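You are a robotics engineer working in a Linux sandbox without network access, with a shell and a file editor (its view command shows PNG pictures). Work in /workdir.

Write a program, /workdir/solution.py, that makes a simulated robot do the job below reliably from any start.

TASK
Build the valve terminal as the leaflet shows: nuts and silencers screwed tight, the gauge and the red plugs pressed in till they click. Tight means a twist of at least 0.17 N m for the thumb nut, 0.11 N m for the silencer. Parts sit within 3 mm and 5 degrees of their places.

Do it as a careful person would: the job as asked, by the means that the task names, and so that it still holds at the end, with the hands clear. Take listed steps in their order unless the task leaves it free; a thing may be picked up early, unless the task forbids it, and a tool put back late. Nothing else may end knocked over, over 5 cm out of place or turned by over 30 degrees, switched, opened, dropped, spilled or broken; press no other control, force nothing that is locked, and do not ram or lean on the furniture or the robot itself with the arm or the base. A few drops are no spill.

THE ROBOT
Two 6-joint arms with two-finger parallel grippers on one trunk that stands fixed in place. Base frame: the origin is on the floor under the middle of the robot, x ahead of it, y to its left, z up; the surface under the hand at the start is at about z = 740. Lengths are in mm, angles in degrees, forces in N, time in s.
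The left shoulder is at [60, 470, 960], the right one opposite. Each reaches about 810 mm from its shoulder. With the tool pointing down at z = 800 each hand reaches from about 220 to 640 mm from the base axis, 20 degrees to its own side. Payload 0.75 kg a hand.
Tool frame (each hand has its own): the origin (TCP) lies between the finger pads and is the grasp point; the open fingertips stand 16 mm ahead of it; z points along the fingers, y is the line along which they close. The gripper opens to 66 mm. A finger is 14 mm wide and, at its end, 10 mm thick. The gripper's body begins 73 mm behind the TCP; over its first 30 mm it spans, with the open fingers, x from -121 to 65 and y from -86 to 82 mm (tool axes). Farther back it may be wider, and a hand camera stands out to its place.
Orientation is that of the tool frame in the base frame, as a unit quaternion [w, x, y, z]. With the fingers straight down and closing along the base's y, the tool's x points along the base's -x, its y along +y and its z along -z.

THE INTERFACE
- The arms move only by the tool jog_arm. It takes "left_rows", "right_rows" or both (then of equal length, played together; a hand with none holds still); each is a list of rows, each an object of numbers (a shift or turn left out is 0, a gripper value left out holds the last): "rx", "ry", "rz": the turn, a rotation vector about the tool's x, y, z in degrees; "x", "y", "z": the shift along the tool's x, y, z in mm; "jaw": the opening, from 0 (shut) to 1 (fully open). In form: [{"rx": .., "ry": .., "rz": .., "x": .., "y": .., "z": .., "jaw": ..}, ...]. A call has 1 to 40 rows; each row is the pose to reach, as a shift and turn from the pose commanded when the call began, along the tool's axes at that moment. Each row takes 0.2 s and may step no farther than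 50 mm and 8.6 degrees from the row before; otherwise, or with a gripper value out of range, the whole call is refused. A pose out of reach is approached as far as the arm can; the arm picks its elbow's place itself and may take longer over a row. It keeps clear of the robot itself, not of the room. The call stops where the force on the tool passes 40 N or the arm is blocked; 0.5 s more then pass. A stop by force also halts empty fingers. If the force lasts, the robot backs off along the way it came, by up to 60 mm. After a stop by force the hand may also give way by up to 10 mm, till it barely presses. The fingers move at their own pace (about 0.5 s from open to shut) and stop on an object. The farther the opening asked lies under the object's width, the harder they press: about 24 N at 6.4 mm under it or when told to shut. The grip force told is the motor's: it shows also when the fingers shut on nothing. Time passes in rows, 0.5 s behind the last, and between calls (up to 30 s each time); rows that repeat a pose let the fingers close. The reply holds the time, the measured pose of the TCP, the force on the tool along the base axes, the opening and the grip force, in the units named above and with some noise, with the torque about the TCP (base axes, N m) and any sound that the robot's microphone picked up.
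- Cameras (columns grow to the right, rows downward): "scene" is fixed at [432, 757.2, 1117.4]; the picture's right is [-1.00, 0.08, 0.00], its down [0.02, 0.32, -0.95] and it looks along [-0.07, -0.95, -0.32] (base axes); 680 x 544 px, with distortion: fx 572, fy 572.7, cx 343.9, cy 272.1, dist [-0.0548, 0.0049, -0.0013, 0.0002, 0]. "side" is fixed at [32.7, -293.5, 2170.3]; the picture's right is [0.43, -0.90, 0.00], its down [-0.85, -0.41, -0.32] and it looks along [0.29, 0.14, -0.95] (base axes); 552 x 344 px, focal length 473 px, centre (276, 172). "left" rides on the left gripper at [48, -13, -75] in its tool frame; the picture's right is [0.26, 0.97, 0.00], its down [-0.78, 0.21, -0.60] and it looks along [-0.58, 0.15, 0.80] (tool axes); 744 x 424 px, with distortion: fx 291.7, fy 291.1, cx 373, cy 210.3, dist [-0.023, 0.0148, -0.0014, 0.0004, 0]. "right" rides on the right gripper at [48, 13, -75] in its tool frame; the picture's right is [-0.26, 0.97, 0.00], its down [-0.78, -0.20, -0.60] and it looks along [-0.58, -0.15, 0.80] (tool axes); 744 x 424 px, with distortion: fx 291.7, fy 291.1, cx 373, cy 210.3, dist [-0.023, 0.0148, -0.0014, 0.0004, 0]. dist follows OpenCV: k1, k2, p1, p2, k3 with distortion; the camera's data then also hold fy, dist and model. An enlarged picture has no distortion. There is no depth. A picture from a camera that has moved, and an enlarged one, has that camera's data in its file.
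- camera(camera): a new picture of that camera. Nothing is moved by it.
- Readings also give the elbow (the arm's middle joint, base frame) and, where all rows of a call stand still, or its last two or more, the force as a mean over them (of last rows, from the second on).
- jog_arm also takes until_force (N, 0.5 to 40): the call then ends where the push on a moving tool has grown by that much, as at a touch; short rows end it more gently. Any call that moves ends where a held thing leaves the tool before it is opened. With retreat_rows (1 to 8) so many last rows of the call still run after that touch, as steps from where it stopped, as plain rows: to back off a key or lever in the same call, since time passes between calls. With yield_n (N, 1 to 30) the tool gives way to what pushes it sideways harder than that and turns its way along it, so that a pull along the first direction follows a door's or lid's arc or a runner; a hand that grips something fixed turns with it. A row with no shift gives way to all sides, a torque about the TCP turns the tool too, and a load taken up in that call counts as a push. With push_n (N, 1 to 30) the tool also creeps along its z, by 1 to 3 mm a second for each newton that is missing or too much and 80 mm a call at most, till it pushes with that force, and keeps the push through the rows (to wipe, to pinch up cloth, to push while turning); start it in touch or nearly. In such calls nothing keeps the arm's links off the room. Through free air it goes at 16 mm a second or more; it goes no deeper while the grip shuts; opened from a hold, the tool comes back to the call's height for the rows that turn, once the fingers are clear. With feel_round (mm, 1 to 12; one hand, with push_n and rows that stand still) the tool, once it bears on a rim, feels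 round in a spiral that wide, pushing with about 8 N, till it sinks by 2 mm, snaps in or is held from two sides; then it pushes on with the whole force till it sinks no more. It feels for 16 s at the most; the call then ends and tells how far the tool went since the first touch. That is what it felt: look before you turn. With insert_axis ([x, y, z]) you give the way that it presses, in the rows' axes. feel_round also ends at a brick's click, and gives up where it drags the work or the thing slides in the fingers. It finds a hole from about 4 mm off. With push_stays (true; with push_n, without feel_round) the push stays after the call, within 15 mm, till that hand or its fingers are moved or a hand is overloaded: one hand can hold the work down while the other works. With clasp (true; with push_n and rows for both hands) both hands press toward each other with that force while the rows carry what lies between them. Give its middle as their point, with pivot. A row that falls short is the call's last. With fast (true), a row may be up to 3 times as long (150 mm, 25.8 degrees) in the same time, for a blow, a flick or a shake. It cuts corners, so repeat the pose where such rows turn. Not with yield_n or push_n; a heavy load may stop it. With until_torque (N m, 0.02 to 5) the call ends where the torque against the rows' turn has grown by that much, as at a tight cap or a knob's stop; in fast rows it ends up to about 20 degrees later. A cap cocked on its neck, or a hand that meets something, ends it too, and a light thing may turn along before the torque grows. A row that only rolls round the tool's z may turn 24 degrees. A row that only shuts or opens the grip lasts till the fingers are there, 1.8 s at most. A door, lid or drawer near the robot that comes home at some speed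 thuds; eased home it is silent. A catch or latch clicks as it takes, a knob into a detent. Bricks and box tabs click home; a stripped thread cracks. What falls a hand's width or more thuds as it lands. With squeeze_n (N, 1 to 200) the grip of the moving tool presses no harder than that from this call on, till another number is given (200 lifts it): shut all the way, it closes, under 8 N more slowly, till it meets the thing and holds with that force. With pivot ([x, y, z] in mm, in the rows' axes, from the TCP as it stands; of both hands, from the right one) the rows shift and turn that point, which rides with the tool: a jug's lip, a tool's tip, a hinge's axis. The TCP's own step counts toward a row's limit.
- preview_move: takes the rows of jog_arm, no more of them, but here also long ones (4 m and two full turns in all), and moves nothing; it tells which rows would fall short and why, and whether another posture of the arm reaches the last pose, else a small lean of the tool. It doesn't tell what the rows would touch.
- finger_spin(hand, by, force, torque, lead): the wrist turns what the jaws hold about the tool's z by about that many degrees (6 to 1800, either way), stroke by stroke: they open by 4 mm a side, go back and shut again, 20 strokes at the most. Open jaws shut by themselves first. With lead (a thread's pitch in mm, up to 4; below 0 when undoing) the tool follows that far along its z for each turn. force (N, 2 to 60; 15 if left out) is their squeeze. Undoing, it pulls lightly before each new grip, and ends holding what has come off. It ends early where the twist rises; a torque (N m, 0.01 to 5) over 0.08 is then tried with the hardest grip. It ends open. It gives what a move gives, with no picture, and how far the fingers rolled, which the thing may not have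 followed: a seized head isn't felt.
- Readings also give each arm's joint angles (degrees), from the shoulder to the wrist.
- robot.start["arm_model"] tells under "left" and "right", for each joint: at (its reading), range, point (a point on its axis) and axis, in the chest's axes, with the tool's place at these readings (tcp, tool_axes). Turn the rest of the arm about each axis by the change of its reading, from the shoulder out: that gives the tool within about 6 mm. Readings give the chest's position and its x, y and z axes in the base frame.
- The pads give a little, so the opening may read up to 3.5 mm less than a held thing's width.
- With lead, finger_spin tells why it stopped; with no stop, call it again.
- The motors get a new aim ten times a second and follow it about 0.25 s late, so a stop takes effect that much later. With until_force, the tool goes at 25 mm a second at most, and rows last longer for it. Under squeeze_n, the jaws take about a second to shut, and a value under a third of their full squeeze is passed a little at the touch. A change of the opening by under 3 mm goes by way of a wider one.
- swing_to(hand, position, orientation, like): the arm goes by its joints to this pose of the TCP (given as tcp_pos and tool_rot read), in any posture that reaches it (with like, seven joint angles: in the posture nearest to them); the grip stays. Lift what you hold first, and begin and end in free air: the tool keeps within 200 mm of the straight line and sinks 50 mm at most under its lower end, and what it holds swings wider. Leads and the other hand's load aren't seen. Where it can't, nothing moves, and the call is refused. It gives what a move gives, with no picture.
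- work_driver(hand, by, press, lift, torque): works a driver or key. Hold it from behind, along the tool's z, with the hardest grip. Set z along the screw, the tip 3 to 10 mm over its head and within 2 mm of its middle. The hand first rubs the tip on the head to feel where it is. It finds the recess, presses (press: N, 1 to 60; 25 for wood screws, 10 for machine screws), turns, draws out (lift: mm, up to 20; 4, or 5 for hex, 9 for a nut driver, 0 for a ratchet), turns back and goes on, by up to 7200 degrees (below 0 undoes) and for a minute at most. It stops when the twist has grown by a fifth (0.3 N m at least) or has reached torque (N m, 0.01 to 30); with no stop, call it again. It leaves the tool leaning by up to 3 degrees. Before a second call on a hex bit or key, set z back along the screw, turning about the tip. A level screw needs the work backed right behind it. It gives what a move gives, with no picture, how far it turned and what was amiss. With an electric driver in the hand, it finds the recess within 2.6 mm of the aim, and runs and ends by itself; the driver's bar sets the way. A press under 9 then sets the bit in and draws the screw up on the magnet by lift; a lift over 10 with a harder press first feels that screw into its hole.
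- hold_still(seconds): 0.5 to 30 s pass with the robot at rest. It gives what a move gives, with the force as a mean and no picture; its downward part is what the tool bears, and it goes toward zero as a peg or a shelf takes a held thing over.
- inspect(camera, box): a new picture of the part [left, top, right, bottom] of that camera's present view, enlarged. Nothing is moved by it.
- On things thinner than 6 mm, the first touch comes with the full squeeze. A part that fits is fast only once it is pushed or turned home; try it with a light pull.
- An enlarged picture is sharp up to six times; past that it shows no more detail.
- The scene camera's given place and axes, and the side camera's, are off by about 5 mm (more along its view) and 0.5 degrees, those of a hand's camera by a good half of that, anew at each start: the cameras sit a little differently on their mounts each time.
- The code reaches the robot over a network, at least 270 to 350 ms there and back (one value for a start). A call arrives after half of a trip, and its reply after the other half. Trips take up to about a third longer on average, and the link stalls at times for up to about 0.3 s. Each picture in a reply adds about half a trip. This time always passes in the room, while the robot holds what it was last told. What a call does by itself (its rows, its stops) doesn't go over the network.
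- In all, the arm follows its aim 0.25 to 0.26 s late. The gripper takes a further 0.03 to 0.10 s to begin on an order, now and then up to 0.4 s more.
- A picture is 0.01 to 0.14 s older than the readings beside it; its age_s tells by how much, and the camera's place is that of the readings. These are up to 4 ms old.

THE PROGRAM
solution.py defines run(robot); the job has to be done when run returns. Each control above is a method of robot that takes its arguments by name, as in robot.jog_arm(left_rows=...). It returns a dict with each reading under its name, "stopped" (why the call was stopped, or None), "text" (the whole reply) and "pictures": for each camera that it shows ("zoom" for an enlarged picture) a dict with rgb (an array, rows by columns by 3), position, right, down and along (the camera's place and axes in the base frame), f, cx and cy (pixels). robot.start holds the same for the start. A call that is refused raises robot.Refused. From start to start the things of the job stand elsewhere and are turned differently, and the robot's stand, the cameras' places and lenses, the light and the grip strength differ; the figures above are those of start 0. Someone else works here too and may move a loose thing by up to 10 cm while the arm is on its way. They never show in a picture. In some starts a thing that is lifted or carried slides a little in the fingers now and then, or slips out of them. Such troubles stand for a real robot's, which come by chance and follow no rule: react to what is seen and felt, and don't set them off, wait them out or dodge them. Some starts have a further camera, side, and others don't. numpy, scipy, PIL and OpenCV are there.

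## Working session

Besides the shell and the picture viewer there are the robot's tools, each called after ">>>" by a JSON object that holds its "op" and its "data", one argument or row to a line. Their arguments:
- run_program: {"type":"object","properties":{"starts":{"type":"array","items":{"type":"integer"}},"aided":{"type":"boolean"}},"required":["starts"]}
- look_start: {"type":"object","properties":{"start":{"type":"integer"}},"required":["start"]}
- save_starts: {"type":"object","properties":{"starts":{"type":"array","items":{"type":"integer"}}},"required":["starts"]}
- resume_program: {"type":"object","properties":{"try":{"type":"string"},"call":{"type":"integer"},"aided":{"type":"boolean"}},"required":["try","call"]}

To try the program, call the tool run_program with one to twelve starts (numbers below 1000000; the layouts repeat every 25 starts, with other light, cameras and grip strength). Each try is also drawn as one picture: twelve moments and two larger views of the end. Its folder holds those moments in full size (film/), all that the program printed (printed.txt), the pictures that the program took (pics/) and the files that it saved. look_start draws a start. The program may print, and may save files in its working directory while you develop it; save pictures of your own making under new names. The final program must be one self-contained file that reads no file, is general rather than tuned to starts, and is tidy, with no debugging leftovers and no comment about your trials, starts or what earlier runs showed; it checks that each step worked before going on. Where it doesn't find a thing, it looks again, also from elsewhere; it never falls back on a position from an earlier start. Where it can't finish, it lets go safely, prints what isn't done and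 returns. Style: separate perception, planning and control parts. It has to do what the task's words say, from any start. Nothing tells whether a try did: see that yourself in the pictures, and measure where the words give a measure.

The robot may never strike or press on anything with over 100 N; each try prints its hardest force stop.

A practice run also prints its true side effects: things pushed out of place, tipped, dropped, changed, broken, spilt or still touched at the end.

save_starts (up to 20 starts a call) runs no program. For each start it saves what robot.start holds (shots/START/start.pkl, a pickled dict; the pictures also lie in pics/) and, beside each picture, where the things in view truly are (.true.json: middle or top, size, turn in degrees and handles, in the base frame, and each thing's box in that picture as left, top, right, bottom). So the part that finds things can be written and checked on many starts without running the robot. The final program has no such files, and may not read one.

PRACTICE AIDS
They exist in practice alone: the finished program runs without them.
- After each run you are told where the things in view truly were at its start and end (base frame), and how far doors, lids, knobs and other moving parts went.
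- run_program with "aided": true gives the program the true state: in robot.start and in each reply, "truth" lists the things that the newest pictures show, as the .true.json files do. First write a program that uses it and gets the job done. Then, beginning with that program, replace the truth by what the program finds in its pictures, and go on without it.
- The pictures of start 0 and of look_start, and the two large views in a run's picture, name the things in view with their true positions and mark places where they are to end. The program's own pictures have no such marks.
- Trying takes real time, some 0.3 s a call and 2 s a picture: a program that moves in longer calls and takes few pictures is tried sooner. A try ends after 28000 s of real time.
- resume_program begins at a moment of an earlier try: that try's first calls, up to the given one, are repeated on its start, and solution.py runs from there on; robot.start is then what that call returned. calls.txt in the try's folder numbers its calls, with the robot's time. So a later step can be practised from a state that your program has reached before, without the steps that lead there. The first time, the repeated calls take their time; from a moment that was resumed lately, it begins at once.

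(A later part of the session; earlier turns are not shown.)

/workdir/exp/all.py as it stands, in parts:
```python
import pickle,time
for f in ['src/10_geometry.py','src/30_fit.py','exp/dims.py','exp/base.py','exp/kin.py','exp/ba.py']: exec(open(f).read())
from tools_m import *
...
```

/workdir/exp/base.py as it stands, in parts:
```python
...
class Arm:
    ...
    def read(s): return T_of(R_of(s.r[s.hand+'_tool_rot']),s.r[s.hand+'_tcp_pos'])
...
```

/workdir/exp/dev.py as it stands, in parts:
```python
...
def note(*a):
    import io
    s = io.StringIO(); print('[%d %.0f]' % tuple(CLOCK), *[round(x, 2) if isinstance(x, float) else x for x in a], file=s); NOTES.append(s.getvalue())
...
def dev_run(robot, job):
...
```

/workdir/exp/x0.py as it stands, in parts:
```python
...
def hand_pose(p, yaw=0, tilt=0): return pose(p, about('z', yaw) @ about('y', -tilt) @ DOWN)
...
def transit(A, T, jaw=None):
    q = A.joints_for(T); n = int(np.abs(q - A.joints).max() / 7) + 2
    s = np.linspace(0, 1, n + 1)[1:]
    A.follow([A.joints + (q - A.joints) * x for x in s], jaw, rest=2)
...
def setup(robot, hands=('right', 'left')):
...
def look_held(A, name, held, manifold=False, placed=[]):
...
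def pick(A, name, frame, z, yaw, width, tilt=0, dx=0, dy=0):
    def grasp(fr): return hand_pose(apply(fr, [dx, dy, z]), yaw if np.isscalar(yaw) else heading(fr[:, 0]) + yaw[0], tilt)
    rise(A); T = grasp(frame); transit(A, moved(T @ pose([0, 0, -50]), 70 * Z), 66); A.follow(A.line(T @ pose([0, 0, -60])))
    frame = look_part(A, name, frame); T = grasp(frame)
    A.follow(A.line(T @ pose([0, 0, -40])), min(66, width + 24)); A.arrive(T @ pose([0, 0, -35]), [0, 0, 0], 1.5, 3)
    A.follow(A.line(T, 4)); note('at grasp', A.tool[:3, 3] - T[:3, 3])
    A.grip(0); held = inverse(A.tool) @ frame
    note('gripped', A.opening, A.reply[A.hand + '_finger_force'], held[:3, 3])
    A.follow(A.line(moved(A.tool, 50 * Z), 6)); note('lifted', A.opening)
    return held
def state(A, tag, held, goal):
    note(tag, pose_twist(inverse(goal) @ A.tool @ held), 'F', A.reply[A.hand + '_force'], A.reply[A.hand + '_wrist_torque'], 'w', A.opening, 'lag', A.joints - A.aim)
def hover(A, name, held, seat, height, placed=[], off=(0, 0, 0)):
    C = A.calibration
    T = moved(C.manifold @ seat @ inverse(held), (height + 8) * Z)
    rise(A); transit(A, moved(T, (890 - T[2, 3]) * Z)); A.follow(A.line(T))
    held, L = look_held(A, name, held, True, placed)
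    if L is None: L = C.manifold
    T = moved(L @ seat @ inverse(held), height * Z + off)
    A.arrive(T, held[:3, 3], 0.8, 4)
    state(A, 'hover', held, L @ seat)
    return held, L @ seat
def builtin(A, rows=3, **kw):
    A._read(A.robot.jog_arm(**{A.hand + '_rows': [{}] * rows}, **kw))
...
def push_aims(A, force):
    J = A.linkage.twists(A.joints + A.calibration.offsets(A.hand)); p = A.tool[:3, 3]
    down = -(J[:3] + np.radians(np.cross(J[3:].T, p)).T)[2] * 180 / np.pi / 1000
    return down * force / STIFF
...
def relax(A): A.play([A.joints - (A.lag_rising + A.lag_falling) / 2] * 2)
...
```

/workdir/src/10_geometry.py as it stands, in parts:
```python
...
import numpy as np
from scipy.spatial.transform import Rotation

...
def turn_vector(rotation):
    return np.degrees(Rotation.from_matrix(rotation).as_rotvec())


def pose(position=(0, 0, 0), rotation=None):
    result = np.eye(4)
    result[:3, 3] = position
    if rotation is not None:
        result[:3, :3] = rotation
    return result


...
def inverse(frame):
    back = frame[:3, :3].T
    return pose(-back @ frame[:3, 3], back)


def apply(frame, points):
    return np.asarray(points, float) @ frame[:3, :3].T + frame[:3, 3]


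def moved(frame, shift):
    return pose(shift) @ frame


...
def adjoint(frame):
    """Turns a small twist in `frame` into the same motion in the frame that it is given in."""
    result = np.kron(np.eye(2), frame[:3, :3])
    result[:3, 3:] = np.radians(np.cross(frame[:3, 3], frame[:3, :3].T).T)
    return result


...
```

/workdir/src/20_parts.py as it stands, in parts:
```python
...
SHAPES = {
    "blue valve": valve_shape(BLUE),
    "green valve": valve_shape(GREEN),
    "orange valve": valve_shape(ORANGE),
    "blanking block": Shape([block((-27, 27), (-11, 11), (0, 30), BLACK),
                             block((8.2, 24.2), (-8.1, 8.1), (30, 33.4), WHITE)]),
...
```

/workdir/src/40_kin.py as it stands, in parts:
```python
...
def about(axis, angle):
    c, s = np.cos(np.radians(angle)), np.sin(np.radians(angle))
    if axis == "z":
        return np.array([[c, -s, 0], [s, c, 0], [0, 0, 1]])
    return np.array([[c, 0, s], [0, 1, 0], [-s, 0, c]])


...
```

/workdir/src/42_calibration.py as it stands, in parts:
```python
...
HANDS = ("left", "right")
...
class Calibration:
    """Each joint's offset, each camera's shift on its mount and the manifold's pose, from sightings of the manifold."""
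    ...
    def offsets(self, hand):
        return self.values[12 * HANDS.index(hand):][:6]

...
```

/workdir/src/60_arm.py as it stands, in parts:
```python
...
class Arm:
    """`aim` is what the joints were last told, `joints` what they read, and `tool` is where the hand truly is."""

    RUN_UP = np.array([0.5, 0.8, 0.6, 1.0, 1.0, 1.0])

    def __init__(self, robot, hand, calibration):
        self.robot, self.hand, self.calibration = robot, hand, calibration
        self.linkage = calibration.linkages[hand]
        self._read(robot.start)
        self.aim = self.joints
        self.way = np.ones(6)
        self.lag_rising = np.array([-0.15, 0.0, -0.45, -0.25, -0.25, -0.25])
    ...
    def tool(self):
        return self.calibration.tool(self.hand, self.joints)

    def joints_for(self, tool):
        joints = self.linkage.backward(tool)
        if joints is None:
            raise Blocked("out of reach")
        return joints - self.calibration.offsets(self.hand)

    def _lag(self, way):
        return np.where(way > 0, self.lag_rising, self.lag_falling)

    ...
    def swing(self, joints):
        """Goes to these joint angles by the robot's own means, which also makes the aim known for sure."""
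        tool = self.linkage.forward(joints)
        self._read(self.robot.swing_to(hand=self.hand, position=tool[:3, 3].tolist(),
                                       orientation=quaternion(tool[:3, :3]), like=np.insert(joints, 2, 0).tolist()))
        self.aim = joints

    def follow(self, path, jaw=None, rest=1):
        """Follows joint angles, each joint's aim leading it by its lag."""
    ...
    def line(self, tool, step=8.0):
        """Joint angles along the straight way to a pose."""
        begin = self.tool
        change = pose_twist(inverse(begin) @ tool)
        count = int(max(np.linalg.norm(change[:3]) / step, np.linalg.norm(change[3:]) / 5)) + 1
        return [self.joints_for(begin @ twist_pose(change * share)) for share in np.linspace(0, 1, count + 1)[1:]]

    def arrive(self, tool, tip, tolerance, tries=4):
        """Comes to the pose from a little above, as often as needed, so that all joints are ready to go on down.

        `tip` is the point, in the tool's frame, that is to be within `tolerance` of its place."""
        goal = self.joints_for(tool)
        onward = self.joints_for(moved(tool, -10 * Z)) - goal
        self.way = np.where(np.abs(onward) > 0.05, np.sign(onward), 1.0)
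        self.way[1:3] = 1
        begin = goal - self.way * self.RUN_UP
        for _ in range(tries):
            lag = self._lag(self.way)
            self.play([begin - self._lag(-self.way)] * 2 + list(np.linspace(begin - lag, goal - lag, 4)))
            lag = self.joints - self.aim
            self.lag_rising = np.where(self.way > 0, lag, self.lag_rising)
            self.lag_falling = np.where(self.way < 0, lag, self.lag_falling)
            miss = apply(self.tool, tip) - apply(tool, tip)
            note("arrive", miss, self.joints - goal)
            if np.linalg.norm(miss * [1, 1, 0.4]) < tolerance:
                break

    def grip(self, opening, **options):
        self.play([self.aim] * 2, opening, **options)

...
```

```bash
cd /workdir && d=$(ls -d runs/* | tail -1); echo $d; cut -d' ' -f3- $d/notes.txt
```

```text
runs/014_start0
relax [-0.03  1.17  0.15 -0.    0.03 -0.13] [-0.    1.14  0.13  0.01  0.1  -0.15] [ 1.4 -0.2 -3.4] [-3.7, -2.5, 0.4]
hold [-0.1   1.12  0.24  0.11 -0.04 -0.23] [-0.    1.24  0.13  0.01  0.1  -0.15] [ 1.5 -0.4 -3.4] [-2.3, -2.2, 0.3]
hold [-0.09  1.23  0.04  0.04  0.19 -0.1 ] [-0.1   1.24  0.13  0.01  0.1  -0.15] [ 1.6 -0.5 -3.4] [-1.4, -1.6, -0.5]
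hold [-0.09  1.21  0.07  0.04  0.18 -0.1 ] [-0.1   1.24  0.03  0.01  0.2  -0.15] [ 1.6 -0.6 -3.4] [-1.9, -2.6, -0.1]
hold [-0.09  1.23  0.05  0.04  0.17 -0.1 ] [-0.1   1.24  0.03  0.01  0.2  -0.15] [ 1.6 -0.5 -3.5] [-1.4, -0.5, -0.4]
hold [-0.1   1.23  0.06  0.04  0.17 -0.11] [-0.1   1.24  0.03  0.11  0.2  -0.15] [ 1.7 -0.6 -3.5] [-1.8, -1.6, -0.6]
hold [-0.11  1.21  0.09  0.04  0.16 -0.12] [-0.1   1.24  0.03  0.11  0.2  -0.15] [ 1.7 -0.7 -3.5] [-1.9, -1.8, -0.3]
zero [-0.12  1.23  0.06  0.04  0.17 -0.13] [-0.1   1.24  0.03  0.11  0.2  -0.15] [ 1.8 -0.7 -3.5] [-1.6, -2.0, 0.1]
zero [-0.12  1.22  0.1   0.04  0.14 -0.13] [-0.1   1.24  0.03  0.11  0.2  -0.15] [ 1.8 -0.8 -3.6] [-1.9, -1.1, 0.1]
zero [-0.12  1.22  0.1   0.04  0.14 -0.13] [-0.1   1.24  0.03  0.11  0.2  -0.15] [ 1.8 -0.8 -3.6] [-0.9, -2.3, 0.8]
zero [-0.13  1.2   0.13  0.04  0.13 -0.14] [-0.1   1.24  0.03  0.11  0.2  -0.15] [ 1.8 -0.9 -3.6] [-1.8, -1.2, -0.1]
zero [-0.15  1.3  -0.04  0.08  0.31 -0.08] [-0.1   1.24  0.03  0.11  0.2  -0.15] [ 1.9 -0.9 -3.6] [-1.0, -0.3, 0.3]
zero [-0.15  1.3  -0.03  0.08  0.3  -0.08] [-0.2   1.24  0.03  0.11  0.2  -0.15] [ 1.9 -0.9 -3.7] [-2.1, -1.6, -0.6]
tiny [-0.15  1.27  0.02  0.08  0.27 -0.08] [-0.2   1.24  0.03  0.11  0.2  -0.15] [ 1.8 -1.  -3.7] [0.2, 0.6, -0.4]
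tiny [-0.14  1.26  0.06  0.08  0.25 -0.17] [-0.1   1.24  0.03  0.11  0.2  -0.15] [ 1.7 -1.  -3.8] [3.3, 2.1, 0.6]
tiny [-0.19  1.26  0.37  0.16  0.16 -0.23] [-0.1   1.24  0.43  0.11  0.1  -0.15] [ 1.  -2.  -5.3] [7.7, 8.2, 1.8]
tiny [-0.16  1.2   0.49  0.12 -0.02 -0.2 ] [-0.1   1.24  0.43  0.11  0.1  -0.15] [ 1.  -1.9 -5.4] [-0.1, -1.8, -1.0]
tiny [-0.13  1.23  0.42  0.05  0.17 -0.14] [-0.1   1.24  0.43  0.11  0.2  -0.15] [ 0.7 -2.1 -5.3] [-7.3, -8.5, -3.1]
tiny [-0.16  1.2   0.42  0.16  0.15 -0.21] [-0.1   1.24  0.33  0.11  0.2  -0.15] [ 0.7 -2.  -5.1] [-4.4, -4.9, -2.6]
sh.7 [-0.15  1.19  0.44  0.01  0.09 -0.15] [-0.1   1.24  0.33  0.01  0.2  -0.15] [ 1.1 -2.1 -5. ] [-0.3, 0.5, -0.8]
sh.7 [-0.14  1.23  0.33  0.05  0.26 -0.16] [-0.1   1.24  0.33  0.01  0.2  -0.15] [ 0.9 -2.1 -4.9] [-3.6, -5.3, -1.9]
sh.7 [-0.11  1.2   0.39  0.01  0.12 -0.11] [-0.1   1.24  0.33  0.01  0.2  -0.15] [ 0.9 -1.8 -4.9] [7.4, 7.4, 1.6]
sh.7 [-0.09  1.24  0.18  0.01  0.29  0.01] [-0.1   1.24  0.13  0.01  0.4  -0.05] [ 1.  -1.4 -4.2] [-2.6, -5.0, -1.3]
sh.7 [-0.06  1.27 -0.15 -0.03  0.49  0.11] [-0.    1.24 -0.17 -0.09  0.5   0.15] [ 1.5 -0.6 -2.8] [-2.3, -3.4, 0.0]
sh.7 [-0.03  1.2  -0.15  0.    0.3   0.23] [-0.    1.24 -0.27  0.01  0.5   0.15] [ 1.7  0.2 -2.2] [0.3, -0.9, 1.8]
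roll [-0.08  1.26  0.23  0.11 -0.19  0.3 ] [-0.    1.24  0.23  0.01 -0.1   0.35] [ 1.6 -0.1 -4.7] [8.7, 9.3, 2.4]
roll [-0.01  1.25  0.44 -0.07 -0.19  0.27] [-0.    1.24  0.43  0.01 -0.1   0.25] [ 0.9 -0.8 -5.6] [9.1, 10.5, 1.9]
roll [-0.    1.25  0.46 -0.03 -0.11  0.52] [-0.    1.24  0.43  0.01  0.    0.45] [ 0.5 -1.  -5.7] [0.1, -0.4, 0.5]
roll [-0.03  1.24  0.47 -0.03 -0.11  0.23] [-0.    1.24  0.43 -0.09 -0.1   0.35] [ 0.7 -1.2 -5.7] [5.8, 8.7, 1.4]
roll [-0.05  1.19  0.51  0.05  0.12  0.19] [-0.    1.24  0.43  0.01  0.2   0.15] [ 0.  -1.8 -5.4] [-9.6, -11.5, -3.3]
roll [ 0.01  1.19  0.47 -0.1   0.09  0.29] [-0.    1.24  0.43 -0.09  0.2   0.15] [ 0.2 -1.6 -5.2] [-4.9, -6.2, -2.5]
swing [ 0.01  1.21  0.41 -0.1   0.13  0.13] [-0.    1.24  0.33  0.01  0.2   0.05] [ 0.3 -1.5 -5.1] [0.1, 0.3, -0.2]
swing [ 0.01  1.21  0.41 -0.1   0.13  0.13] [-0.    1.24  0.33  0.01  0.2   0.05] [ 0.3 -1.5 -5.1] [0.2, 0.8, 0.3]
swing [ 0.01  1.23  0.38 -0.1   0.14  0.14] [-0.    1.24  0.33  0.01  0.2   0.05] [ 0.3 -1.4 -5.1] [0.7, 1.3, 1.1]
swing [ 0.02  1.21  0.4  -0.1   0.15  0.15] [-0.    1.24  0.33  0.01  0.1   0.05] [ 0.2 -1.4 -5. ] [0.3, 0.4, 0.4]
swing [ 0.03  1.22  0.37 -0.1   0.16  0.15] [-0.    1.24  0.33  0.01  0.1   0.05] [ 0.2 -1.3 -5. ] [0.3, 0.1, 0.5]
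swing [ 0.03  1.22  0.37 -0.1   0.16  0.15] [-0.    1.24  0.33  0.01  0.1   0.05] [ 0.2 -1.3 -5. ] [0.9, 0.8, 0.8]
fast [-0.06  0.3  -0.31 -0.15  0.39 -0.03] [-0.03  0.27 -0.29 -0.15  0.52 -0.03] [-1.9 -0.5 -3.4] [2.9, 4.1, 5.9]
fast [-0.03  0.33  0.03 -0.26  0.06  0.03] [-0.03  0.27  0.01 -0.25  0.12 -0.13] [-2.2 -1.  -5.4] [3.7, 3.3, 6.2]
fast [-0.2   0.36 -0.24 -0.07  0.47 -0.35] [-0.23  0.37 -0.29 -0.05  0.62 -0.33] [-1.6 -1.7 -4.3] [3.9, 2.9, 5.3]
fast [-0.36  0.13  0.17  0.08  0.36 -0.4 ] [-0.33  0.07  0.21  0.05  0.32 -0.33] [-1.7 -3.3 -4.3] [2.3, 1.7, 4.3]
fast [-0.29  0.25  0.09 -0.22  0.19 -0.14] [-0.33  0.27  0.01 -0.25  0.22 -0.23] [-0.9 -2.9 -4.9] [3.1, 3.5, 5.4]
fast [-0.21  0.53 -0.61 -0.26  0.49 -0.15] [-0.23  0.47 -0.59 -0.25  0.52 -0.23] [-0.1 -1.  -4. ] [3.1, 3.1, 5.3]
```

```bash
cd /workdir && cat > exp/x5.py <<'EOF'
def job(robot):
    C = Calibration(robot.start); arms = {h: Arm(robot, h, C) for h in HANDS}
    for h in HANDS:
        A = arms[h]; A.swing(A.joints_for(hand_pose([330, 420 if h == 'left' else -420, 1030])))
    A = arms['right']; T = hand_pose([390, -70, 880], 60); goal = A.joints_for(T); transit(A, T)
    way = np.array([1, 1, 1, 1, -1, 1.]); lag = A._lag(way); begin = goal - way * A.RUN_UP
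    def rec(tag): note(tag, A.joints - A.aim, A.joints - goal, A.tool[:3, 3] - T[:3, 3], A.reply['right_force'])
    for k in range(4):
        A.swing(begin - A._lag(-way)); A.swing(goal - lag); rec('same')
    base = A.aim
    for k in range(1, 9): A.swing(base + way * 0.08 * k); rec('creep')
    for k in range(3): builtin(A, 2); rec('zero')
    for k in range(3):
        A.swing(begin - A._lag(-way)); A.swing(goal - lag); rec('same')
        for i in range(3): A.swing(A.joints_for(moved(T, -3 * (i + 1) * Z)) - lag); rec('down')
    for k in range(3):
        A.swing(begin - A._lag(-way)); A.swing(goal - lag); rec('same')
        builtin(A, 1 + k, push_n=3); rec('push')
def run(robot): dev_run(robot, job)
EOF
./mk exp/x0.py exp/x5.py
```

```text
(no output)
```

>>> {"op": "run_program", "data": {
  "starts": [0],
  "aided": true
}}

```text
start 0: the program ran to its end; ended at 57 s after 46 calls; force stops 0; side effects: none; picture: runs/015_start0/film.png
truly, at the start (base frame, mm): solenoid valve middle [500.0, 168.0, 763.0], turned -135.0 degrees; solenoid valve middle [631.0, 228.0, 763.0], turned 145.0 degrees; blanking block middle [592.0, 78.0, 757.0], turned -179.0 degrees; solenoid valve middle [353.0, 120.0, 763.0], turned 177.0 degrees; solenoid valve middle [286.0, 188.0, 763.0], turned 26.0 degrees; clamp bar middle [512.0, -22.0, 745.0], turned -102.0 degrees; thumb nut middle [567.0, -186.0, 749.0], turned -127.0 degrees; silencer middle [462.0, -319.0, 762.0], turned -109.0 degrees; blanking plug middle [425.0, -581.0, 754.0], turned -32.0 degrees; thumb nut middle [491.0, -255.0, 749.0], turned -67.0 degrees; silencer middle [576.0, -253.0, 762.0], turned -167.0 degrees; blanking plug middle [290.0, -478.0, 754.0], turned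 -148.0 degrees; pressure gauge middle [464.0, -177.0, 757.0], turned 143.0 degrees
truly, at the end (base frame, mm): solenoid valve middle [500.0, 168.0, 763.0], turned -135.0 degrees; solenoid valve middle [631.0, 228.0, 763.0], turned 145.0 degrees; blanking block middle [592.0, 78.0, 757.0], turned -179.0 degrees; solenoid valve middle [353.0, 120.0, 763.0], turned 177.0 degrees; solenoid valve middle [286.0, 188.0, 763.0], turned 26.0 degrees; clamp bar middle [512.0, -22.0, 745.0], turned -102.0 degrees; thumb nut middle [567.0, -186.0, 749.0], turned -127.0 degrees; silencer middle [462.0, -319.0, 762.0], turned -109.0 degrees; thumb nut middle [491.0, -255.0, 749.0], turned -67.0 degrees; silencer middle [576.0, -253.0, 762.0], turned -167.0 degrees; blanking plug middle [290.0, -478.0, 754.0], turned -148.0 degrees; pressure gauge middle [464.0, -177.0, 757.0], turned 143.0 degrees; light sensor middle [554.0, 452.0, 770.0], turned -90.0 degrees; reflector middle [609.0, 452.0, 773.0], turned -90.0 degrees; leaflet middle [773.0, -149.0, 873.0], turned -101.0 degrees; side guide middle [637.0, 526.0, 749.0], turned 0.0 degrees
```

```bash
cd /workdir && d=$(ls -d runs/* | tail -1); echo $d; cat $d/notes.txt
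```

```text
runs/015_start0
[5 11] same [-0.13  0.24 -0.02 -0.31  0.09 -0.12] [ 0.02  0.24  0.43 -0.06 -0.16  0.13] [-1.2 -1.5 -4.3] [3.9, 3.0, 5.4]
[7 13] same [-0.11  0.26 -0.02 -0.26  0.18 -0.1 ] [ 0.04  0.26  0.43 -0.01 -0.07  0.15] [-1.7 -1.5 -4.5] [3.1, 3.4, 5.3]
[9 15] same [-0.03  0.13  0.15 -0.46 -0.04 -0.07] [ 0.12  0.13  0.6  -0.21 -0.29  0.18] [-1.7 -1.4 -4.2] [3.2, 2.9, 5.5]
[11 18] same [-0.13  0.26 -0.06 -0.26  0.22 -0.07] [ 0.02  0.26  0.39 -0.01 -0.03  0.18] [-1.5 -1.6 -4.3] [3.6, 3.4, 4.6]
[12 19] creep [-0.15  0.2   0.23 -0.19 -0.02 -0.03] [ 0.08  0.28  0.76  0.14 -0.35  0.3 ] [-2.8 -1.5 -6.3] [3.9, 3.4, 4.7]
[13 20] creep [-0.07  0.24  0.12 -0.27 -0.04  0.04] [ 0.24  0.4   0.73  0.14 -0.45  0.45] [-3.7 -0.4 -7.3] [2.8, 2.4, 4.8]
[14 21] creep [-0.14  0.29  0.09 -0.15  0.04 -0.18] [ 0.25  0.53  0.78  0.34 -0.45  0.31] [-4.6 -0.2 -8.7] [3.5, 3.3, 4.2]
[15 22] creep [-0.13  0.26  0.3  -0.23 -0.22 -0.18] [ 0.34  0.58  1.07  0.34 -0.79  0.39] [ -5.4  -0.  -10.6] [4.3, 4.9, 5.4]
[16 23] creep [-0.19  0.36  0.19 -0.07 -0.01 -0.2 ] [ 0.36  0.76  1.04  0.58 -0.66  0.45] [ -6.6   0.2 -12. ] [-0.8, -3.2, 3.0]
[17 24] creep [-0.17  0.38  0.15 -0.26 -0.03 -0.15] [ 0.46  0.86  1.08  0.47 -0.76  0.58] [ -7.    0.5 -13.1] [-0.6, -2.0, 4.6]
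[18 25] creep [-0.19  0.36  0.15 -0.03  0.03 -0.27] [ 0.52  0.92  1.16  0.78 -0.78  0.54] [ -8.5   1.1 -14.1] [-1.4, -2.9, 3.0]
[19 26] creep [-0.18  0.3   0.13 -0.1   0.03 -0.26] [ 0.61  0.94  1.22  0.79 -0.86  0.63] [ -9.2   1.6 -14.6] [2.5, 0.2, 4.5]
[20 27] zero [-0.17  0.29  0.24 -0.1  -0.06 -0.25] [ 0.62  0.93  1.33  0.79 -0.95  0.64] [ -9.4   1.5 -15. ] [0.8, 0.0, 4.9]
[21 29] zero [-0.12  0.35  0.15 -0.17  0.11 -0.18] [ 0.67  0.99  1.24  0.72 -0.78  0.71] [ -9.7   1.4 -15.1] [0.6, 0.1, 4.6]
[22 30] zero [-0.11  0.34  0.22 -0.17  0.05 -0.17] [ 0.68  0.98  1.31  0.72 -0.84  0.72] [ -9.9   1.4 -15.4] [1.0, -1.1, 4.8]
[24 32] same [-0.12  0.31 -0.07 -0.15  0.14  0.01] [ 0.03  0.31  0.38  0.1  -0.11  0.26] [-1.7 -1.1 -4.7] [3.0, 3.0, 4.9]
[25 33] down [-0.13  0.43 -0.19 -0.04  0.09 -0.03] [ 0.02  0.62  0.52  0.21 -0.6   0.22] [-1.6 -0.5 -8.2] [3.7, 2.3, 5.2]
[26 34] down [-0.18  0.31 -0.06  0.03 -0.05 -0.11] [-0.03  0.68  0.9   0.28 -1.2   0.14] [ -1.4  -0.6 -10.7] [2.8, 3.0, 5.7]
[27 36] down [-0.1   0.21  0.13 -0.04 -0.   -0.01] [ 0.05  0.78  1.34  0.21 -1.59  0.24] [ -2.4  -1.1 -13.8] [2.4, 3.9, 5.2]
[29 38] same [-0.15  0.28 -0.09 -0.15  0.18 -0.12] [ 0.    0.28  0.36  0.1  -0.07  0.13] [-1.5 -1.3 -4.4] [2.7, 3.3, 5.1]
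[30 39] down [-0.1   0.42 -0.19 -0.07  0.36  0.  ] [ 0.05  0.61  0.52  0.18 -0.34  0.25] [-2.3 -1.1 -8.1] [1.1, 1.2, 4.2]
[31 40] down [-0.11  0.56 -0.49 -0.07  0.53 -0.01] [ 0.04  0.93  0.47  0.18 -0.61  0.24] [ -1.8  -0.6 -10.8] [3.8, 3.8, 6.6]
[32 41] down [-0.09  0.56 -0.43 -0.07  0.45  0.01] [ 0.06  1.13  0.79  0.18 -1.13  0.26] [ -2.   -0.6 -14.2] [3.1, 3.1, 5.6]
[34 43] same [-0.13  0.09  0.26 -0.24 -0.19 -0.24] [ 0.02  0.09  0.71  0.01 -0.44  0.01] [-1.5 -1.5 -4.4] [2.8, 3.0, 4.5]
[35 44] down [-0.1   0.14  0.28 -0.24 -0.25 -0.21] [ 0.05  0.32  0.99  0.01 -0.95  0.04] [-1.7 -1.3 -7.9] [2.8, 2.4, 5.2]
[36 46] down [-0.08  0.18  0.16 -0.24 -0.18 -0.19] [ 0.07  0.56  1.13  0.01 -1.32  0.06] [ -1.7  -1.  -10.7] [3.1, 2.6, 4.8]
[37 46] down [-0.06  0.08  0.5  -0.24 -0.42 -0.17] [ 0.09  0.65  1.72  0.01 -2.01  0.08] [ -2.3  -1.5 -14.5] [2.3, 2.3, 6.3]
[39 49] same [-0.14  0.27  0.01 -0.11  0.21 -0.03] [ 0.01  0.27  0.46  0.14 -0.04  0.22] [-2.  -1.6 -4.7] [2.8, 3.4, 5.1]
[40 50] push [-0.15  0.31  0.35 -0.04 -0.32 -0.05] [ 0.    0.31  0.8   0.21 -0.57  0.2 ] [-2.1 -1.4 -6.8] [1.7, 2.1, 4.5]
[42 52] same [-0.1   0.47 -0.39 -0.37  0.38  0.08] [ 0.05  0.47  0.06 -0.12  0.13  0.33] [-0.9 -1.1 -4.5] [3.0, 3.1, 5.0]
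[43 53] push [-0.07  0.64  0.23 -0.15 -0.5   0.05] [ 0.08  0.64  0.68  0.1  -0.75  0.3 ] [-1.9 -0.7 -9.2] [3.4, 3.4, 5.8]
[45 56] same [-0.16  0.25 -0.03 -0.15  0.17 -0.04] [-0.01  0.25  0.42  0.1  -0.08  0.21] [-1.5 -1.5 -4.3] [3.7, 3.4, 5.4]
[46 57] push [-0.14  0.66  0.66 -0.08 -1.09 -0.03] [ 0.01  0.66  1.11  0.17 -1.34  0.22] [ -1.7  -1.  -11.5] [3.4, 4.3, 5.8]
```

```bash
cd /workdir && python3 - <<'EOF'
p='src/60_arm.py'
s=open(p).read()
a=s.index("    def arrive("); b=s.index("    def grip(")
s=s[:a]+'''    def jacobian(self, tip):
        """How one degree of each joint shifts the tip (a point in the tool's frame) and turns the tool."""
        twists = self.linkage.twists(self.joints + self.calibration.offsets(self.hand))
        return adjoint(pose(-apply(self.tool, tip))) @ twists

    def _learn_lag(self, way):
        self.way, lag = way, self.joints - self.aim
        self.lag_rising = np.where(way > 0, lag, self.lag_rising)
        self.lag_falling = np.where(way < 0, lag, self.lag_falling)

    def arrive(self, tool, tip):
        """Comes to the pose with a short run-up that leaves all joints ready to go on downward.

        Waist and forearm are left ready for opposite sides, so that `steer` can go either way."""
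        goal = self.joints_for(tool)
        way = np.where(self.joints_for(moved(tool, -10 * Z)) - goal < -0.05, -1.0, 1.0)
        shifts = self.jacobian(tip)[:3]
        way[:3] = -way[3] * np.sign(shifts[:, 0] @ shifts[:, 3]), 1, 1
        self.swing(goal - way * self.RUN_UP - self._lag(-way))
        self.swing(goal - self._lag(way))
        self._learn_lag(way)
        note("arrive", apply(self.tool, tip) - apply(tool, tip), self.joints - goal, self.joints - self.aim)

    def step_toward(self, tool, tip, lever):
        """The step toward a near pose in which no joint turns back. An error of yaw counts as at `lever` mm."""
        now = self.tool
        wanted = np.r_[apply(tool, tip) - apply(now, tip), turn_vector(tool[:3, :3] @ now[:3, :3].T)]
        weights = np.array([1, 1, 0.4, 0.5, 0.5, np.radians(max(lever, 15))])
        return nnls(weights[:, None] * self.jacobian(tip) * self.way, weights * wanted)[0] * self.way

    def steer(self, tool, tip, lever=0.0):
        self.swing(self.aim + self.step_toward(tool, tip, lever))
        note("steer", apply(self.tool, tip) - apply(tool, tip), turn_vector(self.tool[:3, :3] @ tool[:3, :3].T))

'''+s[b:]
s=s.replace("RUN_UP = np.array([0.5, 0.8, 0.6, 1.0, 1.0, 1.0])","RUN_UP = np.array([0.4, 0.7, 0.8, 0.8, 0.8, 0.8])")
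open(p,'w').write(s)
p='src/10_geometry.py'
s=open(p).read()
s=s.replace("from scipy.spatial","from scipy.optimize import nnls\nfrom scipy.spatial")
open(p,'w').write(s)
p='exp/x0.py'
s=open(p).read()
s=s.replace("A.arrive(T @ pose([0, 0, -35]), [0, 0, 0], 1.5, 3)\n    A.follow(A.line(T, 4))","A.arrive(moved(T, 30 * Z), [0, 0, 0])\n    for h in (18, 8, 3, 0): A.steer(moved(T, h * Z), [0, 0, 0], 30)\n    pass")
s=s.replace("A.follow(A.line(T @ pose([0, 0, -40])), min","A.follow(A.line(moved(T, 45 * Z)), min")
s=s.replace("""    T = moved(L @ seat @ inverse(held), height * Z + off)
    A.arrive(T, held[:3, 3], 0.8, 4)
    state(A, 'hover', held, L @ seat)
""","")
open(p,'w').write(s)
EOF
cat > exp/x4.py <<'EOF'
REPLAY = ('010_start0', 24)
def pecks(A, held, goal, offs, top, force):
    T = goal @ inverse(held); tip = held[:3, 3]
    for off in offs:
        To = moved(T, [*off, 0])
        A.arrive(moved(To, (top + 9) * Z), tip)
        for h in (6, 3.5, 2): A.steer(moved(To, (top + h) * Z), tip, 20)
        state(A, 'hover', held, goal)
        A.steer(moved(To, (top - 3.5) * Z), tip, 20); state(A, 'enter', held, goal)
        if (A.tool @ held)[2, 3] - goal[2, 3] < top - 1.7:
            A.swing(A.aim + A.step_toward(To, tip, 20) + push_aims(A, force)); state(A, 'lowered', held, goal)
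        if off is not offs[-1]: A.follow(A.line(moved(A.tool, 14 * Z), 3))
def release(A, w):
    relax(A); A.grip(w); A.follow(A.line(moved(A.tool, 50 * Z), 4))
def job(robot):
    C, arms = setup(robot)
    A = arms['left']; placed = []
    for name, at, yaw, st, tilt, offs in (('blue valve', (353, 120), -93, 56, 12, ((0, 0), (1, 0), (0, 1), (-1, 0), (0, -1), (1.6, 0), (0, 1.6), (-1.6, 0), (0, -1.6), (0, 0))), ('orange valve', (286, 188), 116, 0, 20, ((0, 0), (0, .01), (0, .02), (0, .03)))):
        held = pick(A, name, pose([*at, 740], about('z', yaw)), 30, [-90], 54, tilt)
        held, _ = look_held(A, name, held)
        held, goal = hover(A, name, held, pose([0, st, 0]), 10, placed)
        pecks(A, held, goal, offs, 7.5, 3)
        held, _ = look_held(A, name, held, True, placed); state(A, 'seen', held, goal)
        release(A, 62); placed.append((SHAPES[name], pose([0, st, 0])))
def run(robot): dev_run(robot, job)
EOF
./mk exp/x0.py exp/x4.py
```

```text
(no output)
```

>>> {"op": "resume_program", "data": {
  "try": "010_start0",
  "call": 24,
  "aided": true
}}

```text
start 0: the program ran to its end; ended at 288 s after 148 calls; force stops 0; side effects: none; picture: runs/016_start0/film.png
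truly, at the start (base frame, mm): solenoid valve middle [500.0, 168.0, 763.0], turned -135.0 degrees; solenoid valve middle [631.0, 228.0, 763.0], turned 145.0 degrees; blanking block middle [592.0, 78.0, 757.0], turned -179.0 degrees; solenoid valve middle [353.0, 120.0, 763.0], turned 177.0 degrees; solenoid valve middle [286.0, 188.0, 763.0], turned 26.0 degrees; clamp bar middle [512.0, -22.0, 745.0], turned -102.0 degrees; thumb nut middle [567.0, -186.0, 749.0], turned -127.0 degrees; silencer middle [462.0, -319.0, 762.0], turned -109.0 degrees; blanking plug middle [425.0, -581.0, 754.0], turned -32.0 degrees; thumb nut middle [491.0, -255.0, 749.0], turned -67.0 degrees; silencer middle [576.0, -253.0, 762.0], turned -167.0 degrees; blanking plug middle [290.0, -478.0, 754.0], turned -148.0 degrees; pressure gauge middle [464.0, -177.0, 757.0], turned 143.0 degrees
truly, at the end (base frame, mm): solenoid valve middle [500.0, 168.0, 763.0], turned -135.0 degrees; solenoid valve middle [631.0, 228.0, 763.0], turned 145.0 degrees; blanking block middle [592.0, 78.0, 757.0], turned -179.0 degrees; solenoid valve middle [374.0, -32.0, 799.0], turned -90.0 degrees; solenoid valve middle [374.0, -88.0, 799.0], turned -91.0 degrees; clamp bar middle [512.0, -22.0, 745.0], turned -102.0 degrees; thumb nut middle [567.0, -186.0, 749.0], turned -127.0 degrees; silencer middle [462.0, -319.0, 762.0], turned -109.0 degrees; blanking plug middle [425.0, -581.0, 754.0], turned -32.0 degrees; thumb nut middle [491.0, -255.0, 749.0], turned -67.0 degrees; silencer middle [576.0, -253.0, 762.0], turned -167.0 degrees; blanking plug middle [290.0, -478.0, 754.0], turned -148.0 degrees; pressure gauge middle [464.0, -177.0, 757.0], turned 143.0 degrees; leaflet middle [773.0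, -149.0, 873.0], turned -101.0 degrees
```

```bash
cd /workdir && d=$(ls -d runs/* | tail -1); echo $d; tail -n +20 $d/notes.txt | awk '!/arrive|steer/ || c++<14' | sed 's/ w 5.*//' | cut -c1-150
```

```text
runs/016_start0
[29 86] part blue valve 0.7 888 [ 0.6   3.93 -0.15  0.06  0.07 -1.07]
[32 91] arrive [-1.05  1.37 -2.2 ] [-0.01  0.17  0.21 -0.03 -0.02 -0.  ] [ 0.14  0.17 -0.24 -0.28  0.23  0.25]
[33 92] steer [-1.93  2.84 -2.28] [0.52 0.62 0.07]
[34 93] steer [ 0.49 -0.46  0.09] [-0.34  0.01  0.15]
[35 94] steer [ 1.01 -1.8   1.82] [-0.83 -0.16 -0.2 ]
[36 95] steer [-0.02 -0.39  0.08] [-0.59  0.07 -0.04]
[36 95] at grasp [-0.02 -0.39  0.08]
[37 97] gripped 53.5 24.2 [ 7.26  0.8  26.79]
[38 100] lifted 53.5
[40 100] held blue valve 0.76 1268 [-0.8  -0.98  0.45 -0.23 -0.39 -0.79] in tool [ 6.19  0.   26.56] [-0.21 -0.   -0.98] sd [0.15 0.24 0.11 0.38 0.31 
[45 111] manifold left 0.86 976 [ 0.27 -0.43  0.09 -0.04  0.34 -0.05]
[45 111] held blue valve 0.79 1151 [-0.14 -0.17 -0.41 -0.11 -0.    0.01] in tool [ 6.12 -0.14 27.  ] [-0.21 -0.   -0.98] sd [0.13 0.17 0.11 0.28 0.28 
[47 116] arrive [-1.21  1.68 -3.37] [ 0.    0.12  0.4   0.02 -0.12  0.09] [ 0.14  0.29  0.16 -0.27  0.12  0.34]
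[48 117] steer [-0.61  1.13 -3.59] [ 0.19  0.25 -0.01]
[49 118] steer [-0.4   0.77 -1.36] [ 0.1   0.17 -0.01]
[50 119] steer [ 0.94 -1.83  0.43] [-0.55 -0.14 -0.08]
[50 119] hover [ 0.94 -1.83  9.93 -0.55 -0.15 -0.08] F [4.8, -5.4, 4.2] [0.33, 0.17, -0.09]
[51 120] steer [ 0.18 -0.28  2.49] [-0.52  0.19 -0.15]
[51 120] enter [ 0.16 -0.28  6.49 -0.52  0.19 -0.16] F [-0.8, 0.0, 3.0] [0.01, -0.1, 0.06]
[53 122] arrive [ 0.57  0.16 -0.56] [-0.08  0.17 -0.23  0.06  0.15 -0.21] [ 0.06  0.46 -0.07 -0.21  0.27  0.13]
[54 124] steer [0.13 0.33 0.18] [-0.04 -0.01 -0.1 ]
[55 125] steer [-0.25  0.5  -0.65] [ 0.04  0.08 -0.14]
[56 126] steer [-0.52  0.93 -1.61] [ 0.21  0.24 -0.17]
[56 126] hover [ 0.44  0.92  7.89  0.2   0.24 -0.17] F [-5.9, 8.6, 4.7] [0.19, 0.0, -0.02]
[57 127] enter [ 0.38 -0.32  4.78 -0.14  0.28  0.03] F [-6.4, 8.1, 3.7] [0.25, 0.15, -0.17]
[58 128] lowered [ 0.31 -0.7  -0.36 -0.31  0.13 -0.05] F [8.1, -10.8, 9.8] [0.5, 0.03, -0.05]
[64 135] hover [ 0.41  0.64  8.06 -0.14  0.12  0.05] F [-3.8, 4.4, 2.8] [0.32, 0.16, -0.09]
[65 136] enter [ 0.75 -0.18  6.27 -0.38  0.04  0.02] F [-1.6, 1.9, 3.8] [0.32, 0.19, -0.07]
[71 144] hover [-1.64  0.86  9.13  0.11  0.15 -0.35] F [-6.3, 8.5, 3.6] [0.28, 0.13, -0.17]
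[72 145] enter [ 0.   -1.58  6.58 -0.7   0.2  -0.07] F [3.5, -3.7, 4.9] [0.34, 0.21, -0.12]
[78 153] hover [ 0.26 -0.91  9.72 -0.31 -0.06 -0.01] F [4.7, -5.1, 3.9] [0.22, 0.27, -0.04]
[79 154] enter [ 0.49 -1.04  5.85 -0.4  -0.12  0.02] F [-7.3, 9.4, 4.5] [-0.07, -0.16, 0.01]
[85 162] hover [ 2.55 -1.02 12.01 -0.65 -0.02 -0.37] F [-4.8, 5.9, 2.3] [0.33, 0.16, -0.07]
[86 163] enter [ 2.83 -2.66  9.26 -1.15 -0.16 -0.34] F [3.3, -4.0, 4.3] [0.31, 0.19, -0.1]
[92 170] hover [-0.29  1.66  7.97 -0.14  0.12  0.09] F [-6.5, 7.2, 1.6] [-0.28, -0.09, 0.07]
[93 171] enter [ 0.01  1.56  7.67 -0.14  0.12  0.1 ] F [1.1, -1.0, 8.0] [0.34, 0.24, -0.12]
[99 179] hover [-1.9   0.38  7.4  -0.16  0.28  0.01] F [-10.1, 13.9, 2.7] [-0.13, -0.29, 0.07]
[100 180] enter [-1.21  0.06  6.51 -0.29  0.44  0.  ] F [-4.2, 6.8, 3.4] [0.32, 0.13, -0.07]
[106 188] hover [-0.05 -1.4  11.1  -0.39  0.19  0.09] F [2.1, -2.8, 4.8] [0.38, 0.22, -0.11]
[107 189] enter [ 0.11 -1.68  6.16 -0.46  0.27  0.03] F [3.0, -3.4, 9.8] [0.52, 0.35, -0.15]
[113 196] hover [-1.03 -0.81 10.53 -0.46  0.08 -0.27] F [-0.2, -2.9, -0.5] [0.04, -0.06, -0.04]
[114 197] enter [-0.83 -0.91 10.43 -0.46  0.08 -0.26] F [-4.5, 1.9, 2.5] [0.06, 0.29, -0.12]
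[116 197] manifold left 0.85 933 [-0.14 -0.27 -0.06 -0.09  0.15 -0.01]
[116 197] held blue valve 0.32 1150 [-0.06  1.11 -0.02  1.5   0.19 -0.69] in tool [ 7.2  -0.19 26.79] [-0.24  0.   -0.97] sd [0.17 0.34 0.27 0.73 0.39
[116 197] seen [-0.52  0.82 10.5   0.9   0.24 -1.12] F [-4.5, 1.9, 2.5] [0.06, 0.29, -0.12]
[124 216] part orange valve 0.74 760 [-3.2  -4.88  0.64  0.18 -0.16 -1.58]
[131 226] at grasp [ 0.26 -1.02 -0.43]
[132 228] gripped 53.2 23.8 [10.61 -0.34 26.35]
[133 231] lifted 53.2
[135 231] held orange valve 0.86 1250 [ 0.55  0.24 -0.11 -0.05 -0.59 -0.37] in tool [10.87  0.22 26.37] [-0.35 -0.02 -0.94] sd [0.12 0.16 0.1  0.26 0.
[140 243] manifold left 0.8 827 [-0.06  0.13  0.35  0.04 -0.01  0.07]
[140 243] held orange valve 0.84 1122 [ 0.1   0.41 -0.1   0.44 -0.12 -0.02] in tool [11.29  0.32 26.32] [-0.36 -0.02 -0.93] sd [0.13 0.16 0.1  0.29 0.
[145 251] hover [-0.37  0.11  8.52 -0.55  0.99 -0.52] F [-8.6, 9.3, 2.6] [0.07, -0.05, 0.0]
[146 252] enter [ 1.07 -0.92  6.28 -0.78  0.73 -0.66] F [-0.5, 0.6, 4.9] [0.25, 0.3, -0.09]
[152 260] hover [ 0.13  0.53 10.26 -0.7   0.81 -0.67] F [-16.9, 23.3, 0.4] [-0.05, -0.02, 0.01]
[153 261] enter [-0.67 -0.37  6.53 -0.85  1.18 -0.43] F [-15.0, 19.8, 1.4] [0.31, 0.12, -0.12]
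[159 268] hover [ 0.05 -0.22 11.07 -0.59  0.54 -0.3 ] F [1.0, -1.6, 0.6] [0.32, 0.14, -0.15]
[160 269] enter [ 1.83 -1.91 11.63 -1.    0.17 -0.09] F [-6.1, 7.8, 1.5] [0.02, 0.11, 0.0]
[166 277] hover [ 1.3  -1.21 11.19 -0.55 -0.51 -0.2 ] F [8.6, -11.7, 2.4] [0.32, 0.16, -0.17]
[167 278] enter [-0.97  0.13  7.06 -0.21  0.32 -0.17] F [-17.9, 23.5, 1.7] [-0.07, -0.15, 0.05]
[169 278] manifold left 0.85 835 [-0.59  0.59 -0.49  0.03  0.14  0.05]
[169 278] held orange valve 0.87 1121 [ 0.15 -0.3  -0.48  0.   -0.09  0.13] in tool [11.18  0.48 26.87] [-0.36 -0.02 -0.93] sd [0.13 0.16 0.1  0.29 0.
[169 278] seen [-0.36  0.77  7.61 -0.38  0.1  -0.24] F [-17.9, 23.5, 1.7] [-0.07, -0.15, 0.05]
```

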